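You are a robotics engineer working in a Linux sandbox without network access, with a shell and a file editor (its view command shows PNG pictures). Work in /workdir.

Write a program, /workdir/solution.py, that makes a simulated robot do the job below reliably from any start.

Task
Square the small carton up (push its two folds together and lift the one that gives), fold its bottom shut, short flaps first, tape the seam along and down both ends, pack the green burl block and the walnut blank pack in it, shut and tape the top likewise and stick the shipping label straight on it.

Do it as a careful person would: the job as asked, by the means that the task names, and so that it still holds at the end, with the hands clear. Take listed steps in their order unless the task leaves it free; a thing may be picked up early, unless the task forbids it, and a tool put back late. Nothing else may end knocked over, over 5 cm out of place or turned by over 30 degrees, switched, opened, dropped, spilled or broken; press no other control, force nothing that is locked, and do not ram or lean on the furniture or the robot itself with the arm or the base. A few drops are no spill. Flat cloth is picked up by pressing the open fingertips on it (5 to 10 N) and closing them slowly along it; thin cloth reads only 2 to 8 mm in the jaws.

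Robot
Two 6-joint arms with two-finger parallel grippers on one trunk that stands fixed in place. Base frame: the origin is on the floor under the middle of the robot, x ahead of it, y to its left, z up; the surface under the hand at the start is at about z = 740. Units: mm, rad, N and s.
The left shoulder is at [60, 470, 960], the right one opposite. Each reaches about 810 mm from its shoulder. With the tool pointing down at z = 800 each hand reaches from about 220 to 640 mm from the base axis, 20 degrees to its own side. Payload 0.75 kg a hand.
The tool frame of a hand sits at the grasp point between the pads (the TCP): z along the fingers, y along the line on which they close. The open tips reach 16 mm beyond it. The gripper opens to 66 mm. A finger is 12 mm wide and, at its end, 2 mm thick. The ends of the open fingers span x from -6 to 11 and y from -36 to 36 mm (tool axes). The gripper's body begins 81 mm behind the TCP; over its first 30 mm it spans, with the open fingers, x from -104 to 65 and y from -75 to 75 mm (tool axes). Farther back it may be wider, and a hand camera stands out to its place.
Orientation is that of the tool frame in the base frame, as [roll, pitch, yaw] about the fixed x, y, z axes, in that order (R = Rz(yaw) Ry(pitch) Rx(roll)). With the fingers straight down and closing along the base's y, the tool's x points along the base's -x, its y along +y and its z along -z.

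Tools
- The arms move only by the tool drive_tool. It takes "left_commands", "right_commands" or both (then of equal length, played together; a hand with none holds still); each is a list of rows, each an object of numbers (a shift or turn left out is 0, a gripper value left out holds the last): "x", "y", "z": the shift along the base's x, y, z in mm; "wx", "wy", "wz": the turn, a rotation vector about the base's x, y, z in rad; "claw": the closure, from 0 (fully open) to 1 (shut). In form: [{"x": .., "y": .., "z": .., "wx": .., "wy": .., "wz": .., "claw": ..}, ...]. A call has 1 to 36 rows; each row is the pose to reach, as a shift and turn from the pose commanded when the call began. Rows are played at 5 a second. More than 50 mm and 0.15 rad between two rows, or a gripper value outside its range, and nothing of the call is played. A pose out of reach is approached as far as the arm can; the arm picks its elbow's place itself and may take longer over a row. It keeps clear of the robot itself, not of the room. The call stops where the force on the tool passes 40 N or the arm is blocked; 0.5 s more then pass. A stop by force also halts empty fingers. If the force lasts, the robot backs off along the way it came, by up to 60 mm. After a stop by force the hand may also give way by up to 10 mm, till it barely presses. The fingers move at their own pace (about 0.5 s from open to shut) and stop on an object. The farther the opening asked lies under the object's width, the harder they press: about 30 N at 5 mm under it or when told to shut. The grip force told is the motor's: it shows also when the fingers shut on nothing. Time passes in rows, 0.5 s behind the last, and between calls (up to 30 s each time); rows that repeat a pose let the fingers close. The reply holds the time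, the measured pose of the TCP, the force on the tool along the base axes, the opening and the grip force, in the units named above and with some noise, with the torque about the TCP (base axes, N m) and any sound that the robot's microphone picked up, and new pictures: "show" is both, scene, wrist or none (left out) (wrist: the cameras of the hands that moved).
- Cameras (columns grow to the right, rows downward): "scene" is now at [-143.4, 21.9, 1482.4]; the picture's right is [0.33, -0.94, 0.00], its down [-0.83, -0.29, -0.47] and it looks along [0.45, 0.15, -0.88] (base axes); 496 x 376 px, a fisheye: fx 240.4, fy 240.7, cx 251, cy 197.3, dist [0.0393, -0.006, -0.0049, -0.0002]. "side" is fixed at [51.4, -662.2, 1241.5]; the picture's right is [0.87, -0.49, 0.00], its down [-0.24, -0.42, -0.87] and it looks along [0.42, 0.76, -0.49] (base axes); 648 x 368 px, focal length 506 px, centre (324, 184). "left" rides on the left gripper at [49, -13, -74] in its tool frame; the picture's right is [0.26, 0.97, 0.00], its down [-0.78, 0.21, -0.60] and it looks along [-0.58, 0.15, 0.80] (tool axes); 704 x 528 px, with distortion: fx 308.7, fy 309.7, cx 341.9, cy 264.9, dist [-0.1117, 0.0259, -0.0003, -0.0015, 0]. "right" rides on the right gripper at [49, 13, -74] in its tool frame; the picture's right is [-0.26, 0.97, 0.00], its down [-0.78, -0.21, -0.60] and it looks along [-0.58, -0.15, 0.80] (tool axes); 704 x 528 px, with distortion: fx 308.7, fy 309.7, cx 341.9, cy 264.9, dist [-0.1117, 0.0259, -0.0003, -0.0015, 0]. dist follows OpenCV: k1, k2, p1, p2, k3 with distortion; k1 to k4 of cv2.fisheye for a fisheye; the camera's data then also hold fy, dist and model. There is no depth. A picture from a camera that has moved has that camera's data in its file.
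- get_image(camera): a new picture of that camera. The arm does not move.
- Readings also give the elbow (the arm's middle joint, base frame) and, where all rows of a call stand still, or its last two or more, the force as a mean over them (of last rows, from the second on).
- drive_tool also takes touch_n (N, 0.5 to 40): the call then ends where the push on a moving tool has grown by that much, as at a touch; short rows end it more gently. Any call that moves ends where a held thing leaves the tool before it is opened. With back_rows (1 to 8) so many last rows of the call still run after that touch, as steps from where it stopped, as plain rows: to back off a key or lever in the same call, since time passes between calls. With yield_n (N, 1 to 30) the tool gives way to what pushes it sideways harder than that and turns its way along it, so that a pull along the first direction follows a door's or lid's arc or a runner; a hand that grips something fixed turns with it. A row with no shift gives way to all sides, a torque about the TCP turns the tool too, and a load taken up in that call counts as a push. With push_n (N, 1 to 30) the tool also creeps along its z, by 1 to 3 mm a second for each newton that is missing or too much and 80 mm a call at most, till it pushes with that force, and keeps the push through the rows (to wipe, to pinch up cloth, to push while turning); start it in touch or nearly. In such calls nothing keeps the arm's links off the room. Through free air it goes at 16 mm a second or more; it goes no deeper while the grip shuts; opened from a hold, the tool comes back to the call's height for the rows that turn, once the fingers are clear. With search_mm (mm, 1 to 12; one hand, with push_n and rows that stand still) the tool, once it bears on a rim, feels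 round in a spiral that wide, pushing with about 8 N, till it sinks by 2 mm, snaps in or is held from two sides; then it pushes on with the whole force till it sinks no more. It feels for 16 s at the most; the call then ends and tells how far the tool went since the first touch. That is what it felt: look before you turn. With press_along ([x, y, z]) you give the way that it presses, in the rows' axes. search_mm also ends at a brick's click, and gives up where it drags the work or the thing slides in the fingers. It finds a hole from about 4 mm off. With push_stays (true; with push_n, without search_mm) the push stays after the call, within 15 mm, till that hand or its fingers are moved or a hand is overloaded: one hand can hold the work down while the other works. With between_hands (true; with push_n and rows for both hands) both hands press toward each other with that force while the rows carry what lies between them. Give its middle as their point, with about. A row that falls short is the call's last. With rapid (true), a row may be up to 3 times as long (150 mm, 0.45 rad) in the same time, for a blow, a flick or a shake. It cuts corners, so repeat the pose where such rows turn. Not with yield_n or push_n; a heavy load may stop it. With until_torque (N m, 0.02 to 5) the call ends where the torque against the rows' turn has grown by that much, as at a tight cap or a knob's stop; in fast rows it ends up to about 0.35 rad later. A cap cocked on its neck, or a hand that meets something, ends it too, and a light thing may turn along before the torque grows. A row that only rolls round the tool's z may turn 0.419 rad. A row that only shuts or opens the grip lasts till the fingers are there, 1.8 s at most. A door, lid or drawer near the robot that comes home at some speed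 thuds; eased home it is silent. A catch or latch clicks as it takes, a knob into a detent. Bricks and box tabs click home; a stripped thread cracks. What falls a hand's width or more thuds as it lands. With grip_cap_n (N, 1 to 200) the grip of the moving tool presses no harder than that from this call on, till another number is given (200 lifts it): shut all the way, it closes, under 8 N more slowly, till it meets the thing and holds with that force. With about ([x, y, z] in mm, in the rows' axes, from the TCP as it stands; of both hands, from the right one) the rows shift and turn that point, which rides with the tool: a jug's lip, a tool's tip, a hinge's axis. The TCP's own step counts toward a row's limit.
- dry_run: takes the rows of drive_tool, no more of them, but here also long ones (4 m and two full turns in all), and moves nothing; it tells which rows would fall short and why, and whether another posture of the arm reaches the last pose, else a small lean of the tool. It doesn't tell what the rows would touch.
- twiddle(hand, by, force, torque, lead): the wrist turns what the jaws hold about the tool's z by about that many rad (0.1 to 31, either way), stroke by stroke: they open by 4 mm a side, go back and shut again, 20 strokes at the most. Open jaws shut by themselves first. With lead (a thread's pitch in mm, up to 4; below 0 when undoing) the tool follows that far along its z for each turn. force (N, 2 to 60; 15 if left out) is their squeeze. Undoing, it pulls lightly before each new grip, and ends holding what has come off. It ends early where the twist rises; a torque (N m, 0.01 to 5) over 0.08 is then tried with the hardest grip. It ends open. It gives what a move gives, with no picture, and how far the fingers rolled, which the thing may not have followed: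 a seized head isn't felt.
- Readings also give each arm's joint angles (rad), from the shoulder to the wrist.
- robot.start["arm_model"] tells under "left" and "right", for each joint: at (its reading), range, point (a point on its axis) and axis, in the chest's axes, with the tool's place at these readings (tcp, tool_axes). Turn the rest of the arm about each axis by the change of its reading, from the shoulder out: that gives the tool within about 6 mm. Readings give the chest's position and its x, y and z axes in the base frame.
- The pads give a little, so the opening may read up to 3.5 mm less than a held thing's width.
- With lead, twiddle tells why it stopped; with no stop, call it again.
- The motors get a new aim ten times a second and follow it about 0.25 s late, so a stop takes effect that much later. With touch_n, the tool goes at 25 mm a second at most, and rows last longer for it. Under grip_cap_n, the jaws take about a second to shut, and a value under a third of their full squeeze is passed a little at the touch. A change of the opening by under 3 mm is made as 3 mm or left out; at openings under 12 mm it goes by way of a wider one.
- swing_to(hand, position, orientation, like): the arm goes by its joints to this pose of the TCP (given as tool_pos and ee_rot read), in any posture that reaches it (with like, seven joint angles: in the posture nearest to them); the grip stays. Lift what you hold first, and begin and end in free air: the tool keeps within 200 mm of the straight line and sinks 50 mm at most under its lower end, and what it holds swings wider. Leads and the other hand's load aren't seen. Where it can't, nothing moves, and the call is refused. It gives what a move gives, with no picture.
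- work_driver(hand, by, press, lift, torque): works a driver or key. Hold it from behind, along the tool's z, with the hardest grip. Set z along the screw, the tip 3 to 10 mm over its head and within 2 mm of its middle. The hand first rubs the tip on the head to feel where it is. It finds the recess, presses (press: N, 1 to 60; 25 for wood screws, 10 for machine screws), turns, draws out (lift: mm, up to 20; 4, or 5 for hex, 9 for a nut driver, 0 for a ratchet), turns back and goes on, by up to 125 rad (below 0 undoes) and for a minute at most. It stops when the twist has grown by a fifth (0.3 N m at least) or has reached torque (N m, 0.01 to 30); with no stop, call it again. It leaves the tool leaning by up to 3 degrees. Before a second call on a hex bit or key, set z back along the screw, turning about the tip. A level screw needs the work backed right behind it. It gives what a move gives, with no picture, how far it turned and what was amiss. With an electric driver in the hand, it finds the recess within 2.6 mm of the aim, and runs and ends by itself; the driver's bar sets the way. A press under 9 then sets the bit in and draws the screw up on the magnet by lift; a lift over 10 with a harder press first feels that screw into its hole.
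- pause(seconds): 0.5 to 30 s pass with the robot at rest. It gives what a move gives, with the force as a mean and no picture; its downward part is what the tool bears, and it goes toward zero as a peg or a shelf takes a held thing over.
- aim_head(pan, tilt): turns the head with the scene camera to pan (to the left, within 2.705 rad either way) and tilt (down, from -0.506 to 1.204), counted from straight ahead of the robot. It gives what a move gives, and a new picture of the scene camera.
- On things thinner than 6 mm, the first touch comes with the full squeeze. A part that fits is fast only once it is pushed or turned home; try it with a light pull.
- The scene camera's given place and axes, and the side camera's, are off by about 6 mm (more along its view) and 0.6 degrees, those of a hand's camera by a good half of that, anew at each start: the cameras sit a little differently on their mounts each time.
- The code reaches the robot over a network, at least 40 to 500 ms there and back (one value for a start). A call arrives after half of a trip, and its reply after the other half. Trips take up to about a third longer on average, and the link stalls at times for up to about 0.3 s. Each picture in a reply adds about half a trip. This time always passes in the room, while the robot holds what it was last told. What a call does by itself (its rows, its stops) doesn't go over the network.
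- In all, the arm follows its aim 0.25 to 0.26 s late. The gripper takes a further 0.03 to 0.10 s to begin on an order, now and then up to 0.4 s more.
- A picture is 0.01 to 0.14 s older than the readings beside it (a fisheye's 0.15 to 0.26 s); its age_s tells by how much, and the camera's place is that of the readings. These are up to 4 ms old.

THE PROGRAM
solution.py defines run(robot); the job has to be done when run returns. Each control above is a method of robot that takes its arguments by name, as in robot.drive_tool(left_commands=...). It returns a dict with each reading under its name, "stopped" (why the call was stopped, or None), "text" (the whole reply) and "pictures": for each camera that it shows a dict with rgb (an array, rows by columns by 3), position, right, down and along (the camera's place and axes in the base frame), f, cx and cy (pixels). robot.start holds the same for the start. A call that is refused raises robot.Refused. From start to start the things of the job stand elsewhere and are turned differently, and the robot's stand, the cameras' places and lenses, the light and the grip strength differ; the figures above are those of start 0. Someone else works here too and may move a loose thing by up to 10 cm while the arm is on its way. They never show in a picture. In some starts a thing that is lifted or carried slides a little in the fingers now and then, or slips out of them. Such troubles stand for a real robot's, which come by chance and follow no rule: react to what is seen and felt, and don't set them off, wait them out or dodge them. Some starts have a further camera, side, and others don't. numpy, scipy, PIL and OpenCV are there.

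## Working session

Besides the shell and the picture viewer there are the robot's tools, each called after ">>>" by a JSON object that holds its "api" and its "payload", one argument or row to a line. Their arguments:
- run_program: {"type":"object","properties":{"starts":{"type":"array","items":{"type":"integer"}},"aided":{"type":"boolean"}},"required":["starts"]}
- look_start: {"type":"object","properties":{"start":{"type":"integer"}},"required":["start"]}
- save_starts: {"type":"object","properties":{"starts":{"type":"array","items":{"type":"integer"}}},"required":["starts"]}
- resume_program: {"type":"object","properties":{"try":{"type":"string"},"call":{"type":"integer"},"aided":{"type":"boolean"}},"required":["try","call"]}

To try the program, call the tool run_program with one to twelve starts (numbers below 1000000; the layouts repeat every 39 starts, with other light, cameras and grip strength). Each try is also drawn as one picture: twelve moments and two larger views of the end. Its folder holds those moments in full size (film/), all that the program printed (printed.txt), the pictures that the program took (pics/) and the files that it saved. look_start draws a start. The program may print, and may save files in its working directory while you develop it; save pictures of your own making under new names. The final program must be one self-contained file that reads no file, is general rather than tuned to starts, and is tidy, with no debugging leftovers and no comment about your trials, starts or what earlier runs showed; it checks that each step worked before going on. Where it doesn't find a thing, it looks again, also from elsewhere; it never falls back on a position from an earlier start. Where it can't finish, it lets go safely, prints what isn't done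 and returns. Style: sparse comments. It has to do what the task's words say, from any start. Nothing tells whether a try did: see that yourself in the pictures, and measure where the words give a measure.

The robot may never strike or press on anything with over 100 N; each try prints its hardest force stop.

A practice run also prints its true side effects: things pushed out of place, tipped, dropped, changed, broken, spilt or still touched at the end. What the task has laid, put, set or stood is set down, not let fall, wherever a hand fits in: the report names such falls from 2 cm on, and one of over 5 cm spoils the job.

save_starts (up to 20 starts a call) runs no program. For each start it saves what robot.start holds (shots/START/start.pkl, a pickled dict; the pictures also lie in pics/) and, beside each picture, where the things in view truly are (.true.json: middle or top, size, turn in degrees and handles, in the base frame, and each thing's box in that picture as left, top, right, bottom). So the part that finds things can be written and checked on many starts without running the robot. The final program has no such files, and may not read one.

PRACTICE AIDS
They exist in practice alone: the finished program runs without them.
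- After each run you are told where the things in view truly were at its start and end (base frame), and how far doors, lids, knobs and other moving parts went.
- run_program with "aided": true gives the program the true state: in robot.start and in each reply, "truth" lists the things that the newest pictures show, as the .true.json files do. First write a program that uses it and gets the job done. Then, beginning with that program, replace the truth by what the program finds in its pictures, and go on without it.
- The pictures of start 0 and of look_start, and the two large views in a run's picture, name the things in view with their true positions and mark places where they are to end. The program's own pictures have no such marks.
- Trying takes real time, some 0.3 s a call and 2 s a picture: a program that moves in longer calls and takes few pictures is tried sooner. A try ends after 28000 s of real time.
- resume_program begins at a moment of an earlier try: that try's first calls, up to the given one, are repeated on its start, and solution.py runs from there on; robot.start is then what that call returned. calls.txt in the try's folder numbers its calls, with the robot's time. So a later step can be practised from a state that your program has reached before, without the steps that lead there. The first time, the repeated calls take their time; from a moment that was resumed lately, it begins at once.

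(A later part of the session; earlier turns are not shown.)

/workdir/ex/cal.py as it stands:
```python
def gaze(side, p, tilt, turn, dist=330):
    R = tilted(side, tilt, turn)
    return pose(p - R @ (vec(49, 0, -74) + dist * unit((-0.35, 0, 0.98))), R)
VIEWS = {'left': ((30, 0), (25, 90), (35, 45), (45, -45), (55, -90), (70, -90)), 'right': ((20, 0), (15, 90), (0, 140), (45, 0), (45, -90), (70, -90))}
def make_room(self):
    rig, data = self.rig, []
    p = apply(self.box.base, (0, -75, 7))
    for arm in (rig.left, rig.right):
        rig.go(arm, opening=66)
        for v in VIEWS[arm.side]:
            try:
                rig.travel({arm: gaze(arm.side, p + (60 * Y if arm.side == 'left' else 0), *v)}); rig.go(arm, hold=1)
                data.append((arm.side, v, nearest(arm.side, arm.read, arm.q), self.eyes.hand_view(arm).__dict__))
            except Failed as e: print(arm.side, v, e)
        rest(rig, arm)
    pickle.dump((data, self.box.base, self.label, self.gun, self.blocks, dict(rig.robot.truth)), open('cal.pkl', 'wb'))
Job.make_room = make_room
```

```bash
cd /workdir && ls && wc -l src/* ex/cal.py
```

```text
__pycache__
an1.py
an2.py
an3.py
an4.py
cal_cmd.pkl
cal_free.pkl
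cal_load.pkl
crop.py
ed.py
ex
k1.py
last.sh
lay.py
layouts.pkl
lg.py
lib.py
lt.py
mf.sh
mk.sh
mock.py
mock_extra.py
mockall.sh
mont.py
o.sh
p.sh
pics
plib.py
q1.py
q2.py
q20.py
q21.py
q22.py
q23.py
q24.py
q25.py
q26.py
q27.py
q28.py
q3.py
q4.py
q5.py
q6.py
q7.py
q8.py
q9.py
r1.py
r2.py
r3.py
runs
shots
solution.py
src
src_ctx10a
src_ctx6
start0
t1.py
t2.py
t3.py
t4.py
t5.py
t6.py
t7.py
t8.py
t9.py
tab.py
tab2.py
v
  229 src/a_core.py
  266 src/b_robot.py
   63 src/c_carton.py
  120 src/d1_fit.py
  261 src/d2_eyes.py
  121 src/dev.py
  597 src/e_moves.py
  424 src/f_job.py
   17 ex/cal.py
 2098 total
```

```bash
cd /workdir && cat src/a_core.py src/b_robot.py && cat ex/cal.py && cat mk.sh && cat src/dev.py
```

```text
import math
import re
from contextlib import suppress
from itertools import product

import cv2
import numpy as np
from scipy import ndimage
from scipy.spatial.transform import Rotation

X, Y, Z = np.eye(3)
DOWN = np.diag([-1.0, 1.0, -1.0])


class Failed(Exception):
    pass


def vec(*a):
    return np.array(a, float)


def unit(v):
    return np.asarray(v, float) / np.linalg.norm(v)


def rot(axis, deg):
    return Rotation.from_rotvec(unit(axis) * math.radians(deg)).as_matrix()


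def rotvec(R):
    return Rotation.from_matrix(R).as_rotvec()


def from_rotvec(w):
    return Rotation.from_rotvec(w).as_matrix()


def pose(p=(0, 0, 0), R=np.eye(3)):
    T = np.eye(4)
    T[:3, :3], T[:3, 3] = R, p
    return T


def inv(T):
    return pose(-T[:3, :3].T @ T[:3, 3], T[:3, :3].T)


def apply(T, p):
    return np.asarray(p, float) @ T[:3, :3].T + T[:3, 3]


def shifted(T, d):
    return pose(T[:3, 3] + d, T[:3, :3])


def blend(A, B, s):
    w = rotvec(B[:3, :3] @ A[:3, :3].T)
    return pose(A[:3, 3] + s * (B[:3, 3] - A[:3, 3]), from_rotvec(s * w) @ A[:3, :3])


def gap(A, B):
    return np.linalg.norm(B[:3, 3] - A[:3, 3]), np.linalg.norm(rotvec(B[:3, :3] @ A[:3, :3].T))


def aim(z, x):
    """Tool axes with the fingers along z and the camera's side as near to x as can be."""
    z = unit(z)
    y = unit(np.cross(z, x))
    return np.column_stack([np.cross(y, z), y, z])


def ry(a):
    c, s = math.cos(a), math.sin(a)
    return np.array([[c, 0, s], [0, 1, 0], [-s, 0, c]])


def rz(a):
    c, s = math.cos(a), math.sin(a)
    return np.array([[c, -s, 0], [s, c, 0], [0, 0, 1]])


def placed(x, y, z, yaw):
    return pose((x, y, z), rz(math.radians(yaw)))


def heading(T):
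    return math.degrees(math.atan2(T[1, 0], T[0, 0]))


def outside(points, T, half):
    """How far points lie outside a box; below zero inside it."""
    e = np.abs(apply(inv(T), points)) - half
    return np.linalg.norm(np.maximum(e, 0), axis=-1) + np.minimum(e.max(-1), 0)


UPPER, CRANK, FORE, HAND = 305.9, 0.196, 300.0, 199.8
Q_LOW = vec(-3.05, -1.81, 0.035, -3.05, -1.83, -3.05)
Q_HIGH = vec(3.05, 1.22, 3.10, 3.05, 2.19, 3.05)
SIGN = {"left": -1, "right": 1}


def shoulder(side):
    return vec(60, -470 * SIGN[side], 960)


def forward(side, q, joints=False):
    s = SIGN[side]
    R = rz(s * q[0])
    elbow = shoulder(side) + R @ ry(q[1] + CRANK) @ Z * UPPER
    R = R @ ry(q[1] + q[2])
    wrist = elbow + R[:, 2] * FORE
    R = R @ rz(s * q[3]) @ ry(q[4]) @ rz(s * q[5])
    T = pose(wrist + R[:, 2] * HAND, R)
    return (T, elbow, wrist) if joints else T


def inverse(side, T):
    """The joint sets, elbow up, that put the tool at T, whatever the joints' ranges."""
    s = SIGN[side]
    w = T[:3, 3] - T[:3, 2] * HAND - shoulder(side)
    c = (w @ w - UPPER ** 2 - FORE ** 2) / (2 * UPPER * FORE)
    if abs(c) >= 1:
        return []
    bend = math.acos(c)
    waist = math.atan2(w[1], w[0])
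    q1 = math.atan2(math.hypot(w[0], w[1]), w[2]) - math.atan2(FORE * math.sin(bend), UPPER + FORE * c) - CRANK
    q2 = bend + CRANK
    M = (rz(waist) @ ry(q1 + q2)).T @ T[:3, :3]
    out = []
    for k in (1, -1):
        q3 = math.atan2(k * M[1, 2], k * M[0, 2])
        q5 = math.atan2(k * M[2, 1], -k * M[2, 0])
        out.append(vec(s * waist, q1, q2, s * q3, k * math.acos(np.clip(M[2, 2], -1, 1)), s * q5))
    return out


def nearest(side, T, q):
    """The joints that follow on from q when the tool goes to T."""
    sets = inverse(side, T)
    for p in sets:
        p[[3, 5]] = q[[3, 5]] + (p[[3, 5]] - q[[3, 5]] + math.pi) % (2 * math.pi) - math.pi
    return min(sets, key=lambda p: np.abs(p - q).sum()) if sets else None


def margin(q):
    return min((q - Q_LOW).min(), (Q_HIGH - q).min(), q[2] - CRANK - 0.15, q[4] - 0.1)


def finely(poses):
    fine = poses[:1]
    for A, B in zip(poses, poses[1:]):
        n = math.ceil(max(gap(A, B)[0] / 40, gap(A, B)[1] / 0.15, 1))
        fine += [blend(A, B, (k + 1) / n) for k in range(n)]
    return fine


def follow(side, poses, q):
    """The joints along a path that begins at q, or None where it leaves the arm's reach."""
    way = []
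    for T in finely(poses):
        q = nearest(side, T, q)
        if q is None:
            return None
        way.append(q)
    return np.array(way)


def ease(side, poses):
    """How far a path stays from the joints' ends and from a straight wrist, and the joints to begin it with."""
    sets = inverse(side, poses[0])
    way = follow(side, poses, sets[0]) if sets else None
    if way is None:
        return -9.0, None
    return min(0.3, *map(margin, way), 0.8 - np.abs(np.diff(way, axis=0)).max(initial=0)), way[0]


def posture(side, *poses):
    score, q = ease(side, list(poses))
    if score < -0.08:
        raise Failed(f"the {side} hand can't reach {poses[-1][:3, 3].round()}")
    return q


class Camera:
    def __init__(self, picture, T=None):
        self.rgb = picture["rgb"]
        self.T = pose(picture["position"], np.column_stack([picture[k] for k in ("right", "down", "along")]))
        u, _, vt = np.linalg.svd(self.T[:3, :3])
        self.T[:3, :3] = u @ vt
        if T is not None:
            self.T = T
        self.K = np.array([[picture["f"], 0, picture["cx"]], [0, picture.get("fy", picture["f"]), picture["cy"]], [0, 0, 1.0]])
        self.fisheye = picture.get("model") == "fisheye"
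        self.dist = np.array(picture.get("dist", np.zeros(5)), float)

    def pixels(self, p):
        """Pixels of points given in the camera's own frame."""
        z = np.maximum(p[..., 2], 1e-3)
        x, y = p[..., 0] / z, p[..., 1] / z
        r2 = x * x + y * y
        d = self.dist
        if self.fisheye:
            r = np.sqrt(r2) + 1e-9
            t = np.arctan(r)
            k = t * (1 + d[0] * t ** 2 + d[1] * t ** 4 + d[2] * t ** 6 + d[3] * t ** 8) / r
            u, v = x * k, y * k
        else:
            m = np.minimum(r2, 3.0)
            k = 1 + d[0] * m + d[1] * m ** 2 + d[4] * m ** 3
            u = x * k + 2 * d[2] * x * y + d[3] * (m + 2 * np.minimum(x * x, 3))
            v = y * k + d[2] * (m + 2 * np.minimum(y * y, 3)) + 2 * d[3] * x * y
        return np.stack([self.K[0, 0] * u + self.K[0, 2], self.K[1, 1] * v + self.K[1, 2]], -1)

    def project(self, p):
        return self.pixels(apply(inv(self.T), p))

    def rays(self, px):
        px = np.asarray(px, float).reshape(-1, 1, 2)
        if self.fisheye:
            n = cv2.fisheye.undistortPoints(px, self.K, self.dist)
        else:
            n = cv2.undistortPointsIter(px, self.K, self.dist, None, None, (cv2.TERM_CRITERIA_COUNT, 20, 0))
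        d = np.column_stack([n.reshape(-1, 2), np.ones(len(px))]) @ self.T[:3, :3].T
        return d / np.linalg.norm(d, axis=1, keepdims=True)

    def on_plane(self, px, point, normal=Z):
        d, o = self.rays(px), self.T[:3, 3]
        return o + d * (((point - o) @ normal) / (d @ normal))[:, None]


STIFFNESS = vec(90, 207, 225, 75, 140, 18)
SAG = vec(0, 10, 10.5, 0, 0, 0) / 1000
PLAY = vec(4.5, 6.5, 7, 5, 3.5, 4) / 1000
NO_FORCE = np.zeros(3)
CLUTTER = 815.0
HULL = np.array([(0, s * y, z, r) for s in (1, -1) for y, z, r in ((33, 8, 9), (40, -35, 16), (60, -96, 20), (20, -96, 25))]
                + [(50, 0, -78, 20), (-82, 0, -115, 28), (-40, 0, -125, 20), (0, 0, -140, 35), (0, 0, -195, 40)], float)


def row(base, T, claw):
    d = T[:3, 3] - base[:3, 3]
    w = rotvec(T[:3, :3] @ base[:3, :3].T)
    out = dict(zip(("x", "y", "z", "wx", "wy", "wz"), map(float, (*d, *w))))
    if claw is not None:
        out["claw"] = float(claw)
    return out


def along_path(poses, p):
    """The pose on a path that lies nearest to the point p."""
    best = []
    for A, B in zip(poses, poses[1:]):
        d = B[:3, 3] - A[:3, 3]
        best.append(blend(A, B, np.clip((p - A[:3, 3]) @ d / max(d @ d, 1e-9), 0, 1)))
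    return min(best, key=lambda T: np.linalg.norm(T[:3, 3] - p))


class Arm:
    """goal is where the tool is meant to be; cmd is what the soft joints are told so that it gets there."""

    def __init__(self, rig, side):
        self.rig, self.side = rig, side
        self.effort, self.trend, self.lost = NO_FORCE, np.zeros(6), True
        self.carry()
        self.cmd, self.goal = self.felt_command(), self.read

    def carry(self, weight=0.0, middle=(0, 0, 0), point=(0, 0, 0), balls=()):
        """What the hand holds: its weight, its middle, the point where efforts act and balls round it (tool frame)."""
        self.weight, self.points = weight, np.array([middle, point], float)
        self.hull = np.vstack([HULL, *balls])

    def balls(self, q):
        T, elbow, wrist = forward(self.side, q, True)
        arm = [wrist + s * (elbow - wrist) for s in (0.2, 0.4, 0.6)]
        return np.vstack([apply(T, self.hull[:, :3]), arm]), np.append(self.hull[:, 3], [35] * 3)

    @property
    def read(self):
        r = self.rig.last
        return pose(r[self.side + "_tool_pos"], Rotation.from_euler("xyz", r[self.side + "_ee_rot"]).as_matrix())

    @property
    def q(self):
        return np.delete(np.array(self.rig.last[self.side + "_joint angles"], float), 2)

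    @property
    def opening(self):
        return self.rig.last[self.side + "_finger_gap"]

    @property
    def force(self):
        return np.array(self.rig.last[self.side + "_contact_force"], float)

    @property
    def moment(self):
        return np.array(self.rig.last[self.side + "_moment"], float) * 1000

    def away(self, *shifts):
        """Poses at these shifts from the goal, cut short where the arm doesn't reach so far."""
        def reached(T):
            q = nearest(self.side, T, self.q)
            return q is not None and margin(q) > 0

        cuts = ((1, 1, 1), (0.5, 0.5, 1), (0, 0, 1), (0, 0, 0.6), (0, 0, 0.3))
        return [next(filter(reached, (shifted(self.goal, np.multiply(d, cut)) for cut in cuts)), self.goal) for d in shifts]

    def command(self, q, effort, trend):
        loads, torque = np.array([Z * self.weight, effort]), 0
        if loads.any():
            p = apply(forward(self.side, q), self.points)
            torque = vec(*(np.sum((apply(forward(self.side, q + d), self.points) - p) * loads) * 10 for d in np.eye(6) * 1e-4))
        return forward(self.side, q - SAG + PLAY * trend + torque / STIFFNESS)

    def felt_command(self):
        return self.command(nearest(self.side, self.read, self.q), -self.force - Z * self.weight, 0)

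    def gave_up(self, cmd):
        """After lagging far behind, the robot drops its command; the motors' force tells whether it has."""
        felt, told = self.felt_command()[:3, 3] - self.read[:3, 3], cmd[:3, 3] - self.read[:3, 3]
        return math.hypot(*told[:2]) > 18 and felt[:2] @ told[:2] < 0.35 * told[:2] @ told[:2]

    def commands(self, steps):
        q, out = nearest(self.side, self.goal, self.q), []
        q = self.q if q is None else q
        for T, effort in steps:
            new = nearest(self.side, T, q)
            if new is None or margin(new) < -0.05:
                raise Failed(f"the {self.side} hand can't reach {T[:3, 3].round()}")
            self.trend, q = np.clip(self.trend + (new - q) / 0.004, -1, 1), new
            out.append(self.command(q, effort, self.trend))
        return out


class Rig:
    def __init__(self, robot):
        self.robot, self.last = robot, robot.start
        self.left, self.right = Arm(self, "left"), Arm(self, "right")
        self.obstacles, self.sounds = {}, []

    def call(self, name, **args):
        try:
            reply = getattr(self.robot, name)(**args)
        except self.robot.Refused as why:
            raise Failed(f"{name} was refused: {why}")
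        if "left_tool_pos" in reply:
            self.last = reply
        self.sounds += [str(v) for k, v in reply.items() if "heard" in k]
        return reply

    def play(self, commands, gaps, **options):
        """Send lists of commanded poses of equal length; returns why it was stopped, or None."""
        arms = list(commands)
        rows = {a: [] for a in arms}
        for i in range(len(commands[arms[0]])):
            at = {a: rows[a][-1] if rows[a] else a.cmd for a in arms}
            n = max(1, *(math.ceil(max(d / 49, w / 0.147)) for d, w in (gap(at[a], commands[a][i]) for a in arms)))
            for a in arms:
                rows[a] += [blend(at[a], commands[a][i], (k + 1) / n) for k in range(n)]
        total = len(rows[arms[0]])
        size = math.ceil(total / math.ceil(total / 36))
        claws = {a: 1 - g / 66 for a, g in gaps.items() if g is not None}
        lists = {a.side + "_commands": [row(a.cmd, T, claws.get(a)) for T in rows[a][:size]] for a in arms}
        reply = self.call("drive_tool", **lists, **options)
        stop = reply["stopped"] or ""
        for a in arms:
            played = [a.cmd] + rows[a][:size]
            short = any(key.startswith(a.side + " hand") and "reach" in key for key in reply)
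            if "row's line" in stop:
                a.cmd, a.lost = along_path(played, a.read[:3, 3]), True
            elif stop or short or a.gave_up(played[-1]):
                a.cmd, a.lost = a.felt_command(), True
            else:
                a.cmd = played[-1]
        if stop and "row's line" not in stop:
            for a in {self.left, self.right} - set(arms):
                told, a.cmd, a.lost = a.cmd, a.felt_command(), True
                if a.effort.any() and "left the tool" in stop:
                    self.play({a: [told]}, {})
        if "left the tool" in stop:
            for a in arms:
                if a.weight and a.opening < 12:
                    a.carry()
                    return f"the {a.side} hand lost what it held"
            size, stop = int(re.search(r"\d+", stop)[0]), ""
        if stop or size == total:
            return stop
        return self.play({a: rows[a][size:] for a in arms}, gaps, **options)

    def drive(self, paths, gaps={}, efforts={}, speed=150.0, spin=0.6, hold=0, **options):
        """Take the tools through lists of poses while they exert forces (one for all poses, or one for each).

        Returns whether it ended at a touch that was asked for."""
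        arms = list(paths)
        steps = {a: [] for a in arms}
        at = {a: (a.goal, a.effort) for a in arms}
        for i in range(len(paths[arms[0]])):
            to = {a: (paths[a][i], np.broadcast_to(efforts.get(a, NO_FORCE), (len(paths[a]), 3))[i]) for a in arms}
            n = 1
            for a in arms:
                d, w = gap(at[a][0], to[a][0])
                ramp = np.linalg.norm(to[a][1] - at[a][1]) / 4
                n = max(n, math.ceil(max(d / min(speed / 5, 40), w / min(spin / 5, 0.125), ramp) - 1e-6))
            for a in arms:
                steps[a] += [(blend(at[a][0], to[a][0], s), at[a][1] + s * (to[a][1] - at[a][1])) for s in np.arange(1, n + 1) / n]
            at = to
        commands = {a: a.commands(steps[a] + steps[a][-1:] * hold) for a in arms}
        stop = self.play(commands, gaps, **options)
        for a in arms:
            a.goal, a.effort = (a.read, NO_FORCE) if stop else at[a]
        if stop and "as much as was asked" not in stop:
            raise Failed(stop)
        return bool(stop)

    def go(self, arm, *poses, opening=None, effort=NO_FORCE, **options):
        return self.drive({arm: list(poses) or [arm.goal]}, {arm: opening}, {arm: effort}, **options)

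    def trim(self, arm, T, axes=(1, 1, 1), **options):
        """Go to T as closely as the joints' friction allows."""
        error = np.zeros(3)
        for _ in range(4):
            self.go(arm, shifted(T, error), **options)
            miss = (T - arm.read)[:3, 3] * axes
            if np.abs(miss).max() < 0.7:
                break
            error += 0.8 * miss

    def seat(self, goals, effort, short=6.0, also=NO_FORCE):
        """Go to these poses and press there, wherever the surface turns out to be; returns the shifts from the poses."""
        way = unit(effort)
        depths = {a: -short for a in goals}
        for _ in range(6):
            self.drive({a: [shifted(T, depths[a] * way)] for a, T in goals.items()}, efforts={a: effort + also for a in goals}, speed=50)
            slacks = {a: (apply(a.read, a.points[1]) - apply(a.goal, a.points[1])) @ way for a in goals}
            note('     slack', *('%.1f+%.1f F %s' % (depths[a], slacks[a], I(a.force)) for a in goals))
            if max(map(abs, slacks.values())) < 1.5:
                break
            depths = {a: depths[a] + np.clip(slacks[a], -8, 8) for a in goals}
        return [a.goal[:3, 3] - T[:3, 3] for a, T in goals.items()]

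    def room(self, arm, q, others):
        """The distances of an arm from the things on the table, from each obstacle and from other balls."""
        p, r = arm.balls(q)
        out = [p[:, 2] - CLUTTER] + [outside(p, *box) for box in self.obstacles.values()]
        out += [(np.linalg.norm(p[:, None] - c, axis=2) - s).min(1) for c, s in others]
        return (np.array(out) - r).min(1)

    def route(self, arm, start, end, others):
        """Joints from start to end; the hand rises and draws in at either end as far as it must to pass clear."""
        legs = []
        for q in (start, end):
            T = forward(arm.side, q)
            home = unit((shoulder(arm.side) + 150 * X - T[:3, 3]) * (1, 1, 0))
            steps = ((0, 0), (50, 0), (40, 70), (110, 60), (110, 160), (190, 160))
            ways = [follow(arm.side, [T, shifted(T, up * Z + min(up, back) / 3 * home), shifted(T, up * Z + back * home)], q) for up, back in steps]
            legs.append([w if k else w[:1] for k, w in enumerate(ways) if w is not None and (k == 0 or min(map(margin, w)) > 0)])
        wanted = np.minimum(np.minimum(self.room(arm, start, others), self.room(arm, end, others)) - 3, 25)
        best = (-np.inf, None)
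        for _, i, j in sorted((i + j, i, j) for i in range(len(legs[0])) for j in range(len(legs[1]))):
            out, back = legs[0][i], legs[1][j][::-1]
            n = math.ceil(np.abs(back[0] - out[-1]).max() / 0.12) + 1
            way = np.vstack([out, np.linspace(out[-1], back[0], n + 1)[1:-1], back])
            best = max(best, (min((self.room(arm, q, others) - wanted).min() for q in way), way), key=lambda b: b[0])
            if best[0] >= 0:
                break
        return best[1]

    def travel(self, targets, gaps={}):
        """Go to poses in free air, or to given joint angles."""
        starts = {a: nearest(a.side, a.goal, a.q) for a in (self.left, self.right)}
        ends = {**starts, **{a: T if np.ndim(T) == 1 else posture(a.side, T) for a, T in targets.items()}}
        ways = {a: self.route(a, starts[a], ends[a], [b.balls(q[b]) for q in (starts, ends) for b in q if b is not a]) for a in targets}
        n = max(len(w) for w in ways.values())
        paths = {a: [forward(a.side, w[min(i, len(w) - 1)]) for i in range(1, n)] for a, w in ways.items()}
        self.drive(paths, gaps, speed=200.0)
        for a in targets:
            if a.lost or gap(a.read, a.goal)[0] > 16:
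                self.swing(a, a.goal)

    def swing(self, arm, T, like=None):
        q = nearest(arm.side, T, arm.q if like is None else like)
        if q is None:
            raise Failed(f"the {arm.side} hand can't reach {T[:3, 3].round()}")
        arm.trend = np.clip((q - arm.q) / 0.004, -1, 1)
        cmd = arm.command(q, NO_FORCE, arm.trend)
        reply = self.call("swing_to", hand=arm.side, position=[float(a) for a in cmd[:3, 3]],
                          orientation=[float(a) for a in Rotation.from_matrix(cmd[:3, :3]).as_euler("xyz")],
                          like=[float(a) for a in np.insert(q, 2, 0)])
        arm.effort, arm.lost = NO_FORCE, bool(reply["stopped"])
        arm.cmd, arm.goal = (arm.felt_command(), arm.read) if arm.lost else (cmd, T)
        if arm.lost:
            raise Failed(reply["stopped"])

    def picture(self, name):
        return self.robot.get_image(camera=name)["pictures"][name]
def gaze(side, p, tilt, turn, dist=330):
    R = tilted(side, tilt, turn)
    return pose(p - R @ (vec(49, 0, -74) + dist * unit((-0.35, 0, 0.98))), R)
VIEWS = {'left': ((30, 0), (25, 90), (35, 45), (45, -45), (55, -90), (70, -90)), 'right': ((20, 0), (15, 90), (0, 140), (45, 0), (45, -90), (70, -90))}
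def make_room(self):
    rig, data = self.rig, []
    p = apply(self.box.base, (0, -75, 7))
    for arm in (rig.left, rig.right):
        rig.go(arm, opening=66)
        for v in VIEWS[arm.side]:
            try:
                rig.travel({arm: gaze(arm.side, p + (60 * Y if arm.side == 'left' else 0), *v)}); rig.go(arm, hold=1)
                data.append((arm.side, v, nearest(arm.side, arm.read, arm.q), self.eyes.hand_view(arm).__dict__))
            except Failed as e: print(arm.side, v, e)
        rest(rig, arm)
    pickle.dump((data, self.box.base, self.label, self.gun, self.blocks, dict(rig.robot.truth)), open('cal.pkl', 'wb'))
Job.make_room = make_room
#!/bin/bash
# mk.sh final | mk.sh SNAPS LAST [RUN STEP] [extra.py via $EX]
cd /workdir; S="src/a_core.py src/b_robot.py src/c_carton.py src/d1_fit.py src/d2_eyes.py src/e_moves.py src/f_job.py"
if [ "$1" = final ]; then cat $S | grep -Ev '^\s*(note|state|[a-z]?snap)\(' > solution.py
else R=None; [ -n "$3" ] && R="'$(ls -d /workdir/runs/$3*)/state_$4.pkl'"
 (cat $S src/dev.py $EX; echo "SNAPS, LAST, RESUME = $1, $2, $R") > solution.py; fi
python3 -m py_compile solution.py


import sys, pickle, json, traceback, time as _time
np.set_printoptions(precision=1, suppress=True, linewidth=200)
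LOG, _OUT = [], []
def print(*a):
    _OUT.append(' '.join(str(x) for x in a))
    open('out.txt', 'w').write('\n'.join(_OUT) + '\n')
note = print
def I(a): return str(np.round(a).astype(int).tolist()).replace(',', '')
class Spy:
    def __init__(self, robot):
        self.r, self.start, self.Refused, self.n, self.k = robot, robot.start, robot.Refused, 0, 0
        self.truth = {t['name']: t for t in robot.start.get('truth', [])}
        self.fresh = self.last = robot.start
        self.seen = {}
    def __getattr__(self, name):
        f = getattr(self.r, name)
        def g(**a):
            r = f(**a)
            self.n += 1; self.k += 1
            self.fresh = r
            if 'left_tool_pos' in r: self.last = r
            if 'truth' in r: self.seen = {t['name']: t for t in r.get('truth', [])}
            for t in r.get('truth', []): self.truth[t['name']] = t
            LOG.append(dict(n=self.n, k=self.k, name=name, args=a, reply={k: v for k, v in r.items() if k != 'pictures'},
                            pics={c: {k: v for k, v in p.items() if k != 'rgb'} for c, p in r.get('pictures', {}).items()}))
            if r.get('stopped') and 'as much as was asked' not in r['stopped']: print('  [%d] STOPPED %s' % (self.n, r['stopped'][:70]))
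            for k in r:
                if ('heard' in k or 'reach' in k) and 'rip' not in str(r[k]): print('  [%d] %s: %s' % (self.n, k, str(r[k])[:90]))
            return r
        return g
NAMES = ['front', 'left', 'back', 'right']
def true_frame(rig):
    seen, mem = rig.robot.seen, rig.robot.truth
    get = lambda n, d=0: mem['small carton ' + n]['now'] if 'small carton ' + n in mem else d
    ang = next((seen['small carton %s wall' % n]['now'] if n != 'back' else 180 - seen['small carton back wall']['now'] for n in NAMES[1:] if 'small carton %s wall' % n in seen), get('left wall', 90))
    up, lo = [get(n + ' top flap') for n in NAMES], [get(n + ' bottom flap') for n in NAMES]
    names = ['small carton'] + ['small carton %s wall' % n for n in NAMES[1:]] + ['small carton %s %s flap' % (n, e) for e in ('top', 'bottom') for n in NAMES]
    pairs = [(P[0][:3, 3], seen[n]['centre']) for n, P in zip(names, panels(ang, up, lo)) if n in seen]
    if len(pairs) < 3: return None
    A, B = (np.array(a, float) for a in zip(*pairs))
    Rm = Rotation.align_vectors(B - B.mean(0), A - A.mean(0))[0].as_matrix()
    return pose(B.mean(0) - Rm @ A.mean(0), Rm), ang, up, lo
def true_carton(rig):
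    t = true_frame(rig)
    if t is None: return None
    F, ang, up, lo = t
    if F[2, 1] > 0.99:
        C = F @ pose((75 * math.cos(math.radians(ang)), 0, 0), LYING.T)
        return Carton('lying', (*C[:2, 3], heading(C), ang, 0, *up))
    if F[2, 2] < -0.99:
        C = F @ pose(R=rot(Y, 180)); b = Carton('on flaps', (*F[:2, 3], heading(C), 180 - ang, F[2, 3] - 866.5, lo[0], lo[3], lo[2], lo[1]))
    elif F[2, 2] > 0.99: b = Carton('on bottom', (*F[:2, 3], heading(F), ang, F[2, 3] - 794.1, *up))
    else: return None
    if not -135 < b.yaw < 45: b = Carton(b.stance, (*b.state[:2], (b.yaw + 360) % 360 - 180, *b.state[3:5], *np.roll(b.flaps, 2)))
    return b
def tbox(rig):
    b = true_carton(rig)
    if b is not None: return '%s %s' % (b.stance[-5:], I(b.state))
    t = true_frame(rig)
    return '?' if t is None else 'TILTED %s z%s ang%.0f' % (I(t[0][:3, 3]), I(t[0][:3, 2] * 100), t[1])
def head(rig): return '[%d t%.0f]' % (rig.robot.n, rig.last['time_s'])
def state(rig, tag='', more=''):
    print(head(rig), tag, *('| %s e%s F%s g%.0f' % (a.side[0].upper(), I(a.read[:3, 3] - a.goal[:3, 3]), I(a.force), a.opening) for a in (rig.left, rig.right)), more)
def snap(rig, tag=''):
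    state(rig, tag, tbox(rig))
def csnap(rig, box, found):
    print(head(rig), 'see', box.stance[-5:], I(box.state), '%.2f' % found, 'true', tbox(rig))
def tthing(rig, n):
    t = rig.robot.seen.get(n)
    return '-' if t is None else '%s y%d t%d' % (I(t['centre']), t['yaw'], t['tilt'])
def bsnap(rig, blocks):
    print(head(rig), *('%s %s y%d true %s;' % (n[:5], I(A[:3, 3]), heading(A), tthing(rig, n)) for n, A in blocks.items()))
def hsnap(rig, tag):
    if SNAPS:
        rig.picture('left'); print(head(rig), tag, 'L', I(rig.left.read[:3, 3]), 'g%.0f' % rig.left.opening, *(tthing(rig, n) for n in BLOCKS))
def lsnap(rig, tag):
    if SNAPS:
        rig.picture('left'); t = tthing(rig, 'shipping label'); rig.picture('scene'); state(rig, tag, t + ' ' + tthing(rig, 'shipping label'))
        if 'side' in SIDE: rig.picture('side')
def gsnap(rig, tag):
    R = rig.right
    if not SNAPS: return
    rig.picture('scene')
    b, t = true_carton(rig), rig.robot.seen.get('red tape gun')
    s = '%s %s: %s' % (head(rig), tag, tbox(rig))
    if t is None and SNAPS > 1:
        rig.picture('right'); t = rig.robot.seen.get('red tape gun')
    if b is not None and t is not None:
        c, h = np.array(t['centre'], float), np.array(t['handles'][0], float)
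        Rm = Rotation.align_vectors([unit(h - c), R.read[:3, 1]], [unit(vec(-94, -17, 0)), GUN_GRIP[:3, 1]], weights=[10, 1])[0].as_matrix()
        G = pose(c - Rm @ vec(0, 0, 29), Rm); W, rel = inv(b.rim) @ G, inv(G) @ R.read
        s += ' | roller %s lean %.0f roll %.0f | grip %s phi %.0f pry %.0f' % (I(apply(W, ROLLER) - CARD * Z), math.degrees(math.atan2(-W[0, 0], -W[2, 0])), math.degrees(math.asin(W[1, 0])), I(rel[:3, 3]), math.degrees(math.atan2(rel[0, 2], -rel[2, 2])), math.degrees(math.asin(rel[0, 1])))
    Bt = (b.rim if b is not None else np.eye(4))[:3, :3].T
    print(s, 'g%.0f e%s F%s M%s' % (R.opening, I(Bt @ (R.read[:3, 3] - R.goal[:3, 3])), I(Bt @ R.force), I(Bt @ R.moment / 10)))
SIDE = []
def run(robot):
    spy = Spy(robot)
    SIDE.extend(robot.start.get('pictures', {}))
    job = Job(spy); rig = job.rig
    first = 0
    if RESUME:
        d = pickle.load(open(RESUME, 'rb')); first = d['step']
        job.__dict__.update(d['job']); job.eyes.mount = d['mount']; job.eyes.shades = d.get('shades', {}); rig.obstacles = d['obstacles']; spy.k = spy.n = d['k']; spy.truth = {**d['truth'], **spy.truth}; SIDE.extend(d['side'])
        if 'box' in d: job.box = job.tumbled = Carton(*d['box'])
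        for a in (rig.left, rig.right): a.__dict__.update(d[a.side])
    try:
        for k, (name, step) in list(enumerate(job.steps()))[first:]:
            d = dict(step=k, job={n: v for n, v in job.__dict__.items() if n not in ('rig', 'eyes', 'box', 'tumbled')}, mount=job.eyes.mount, shades=job.eyes.shades, obstacles=rig.obstacles, k=spy.k, truth=spy.truth, side=SIDE,
                     **{a.side: {n: v for n, v in a.__dict__.items() if n != 'rig'} for a in (rig.left, rig.right)})
            if job.box: d['box'] = job.box.stance, job.box.state
            pickle.dump(d, open('state_%d.pkl' % k, 'wb'))
            print('== %d %s: call %d t=%.0f' % (k, name, spy.k, rig.last['time_s']))
            if k > LAST: break
            job.attempt(step)
        print('== END t=%.0f' % rig.last['time_s'])
    except Exception:
        e = sys.exc_info(); print('EXC', repr(e[1]), [(f.name, f.lineno) for f in traceback.extract_tb(e[2])][-5:])
    finally:
        pickle.dump(LOG, open('log.pkl', 'wb'))
```

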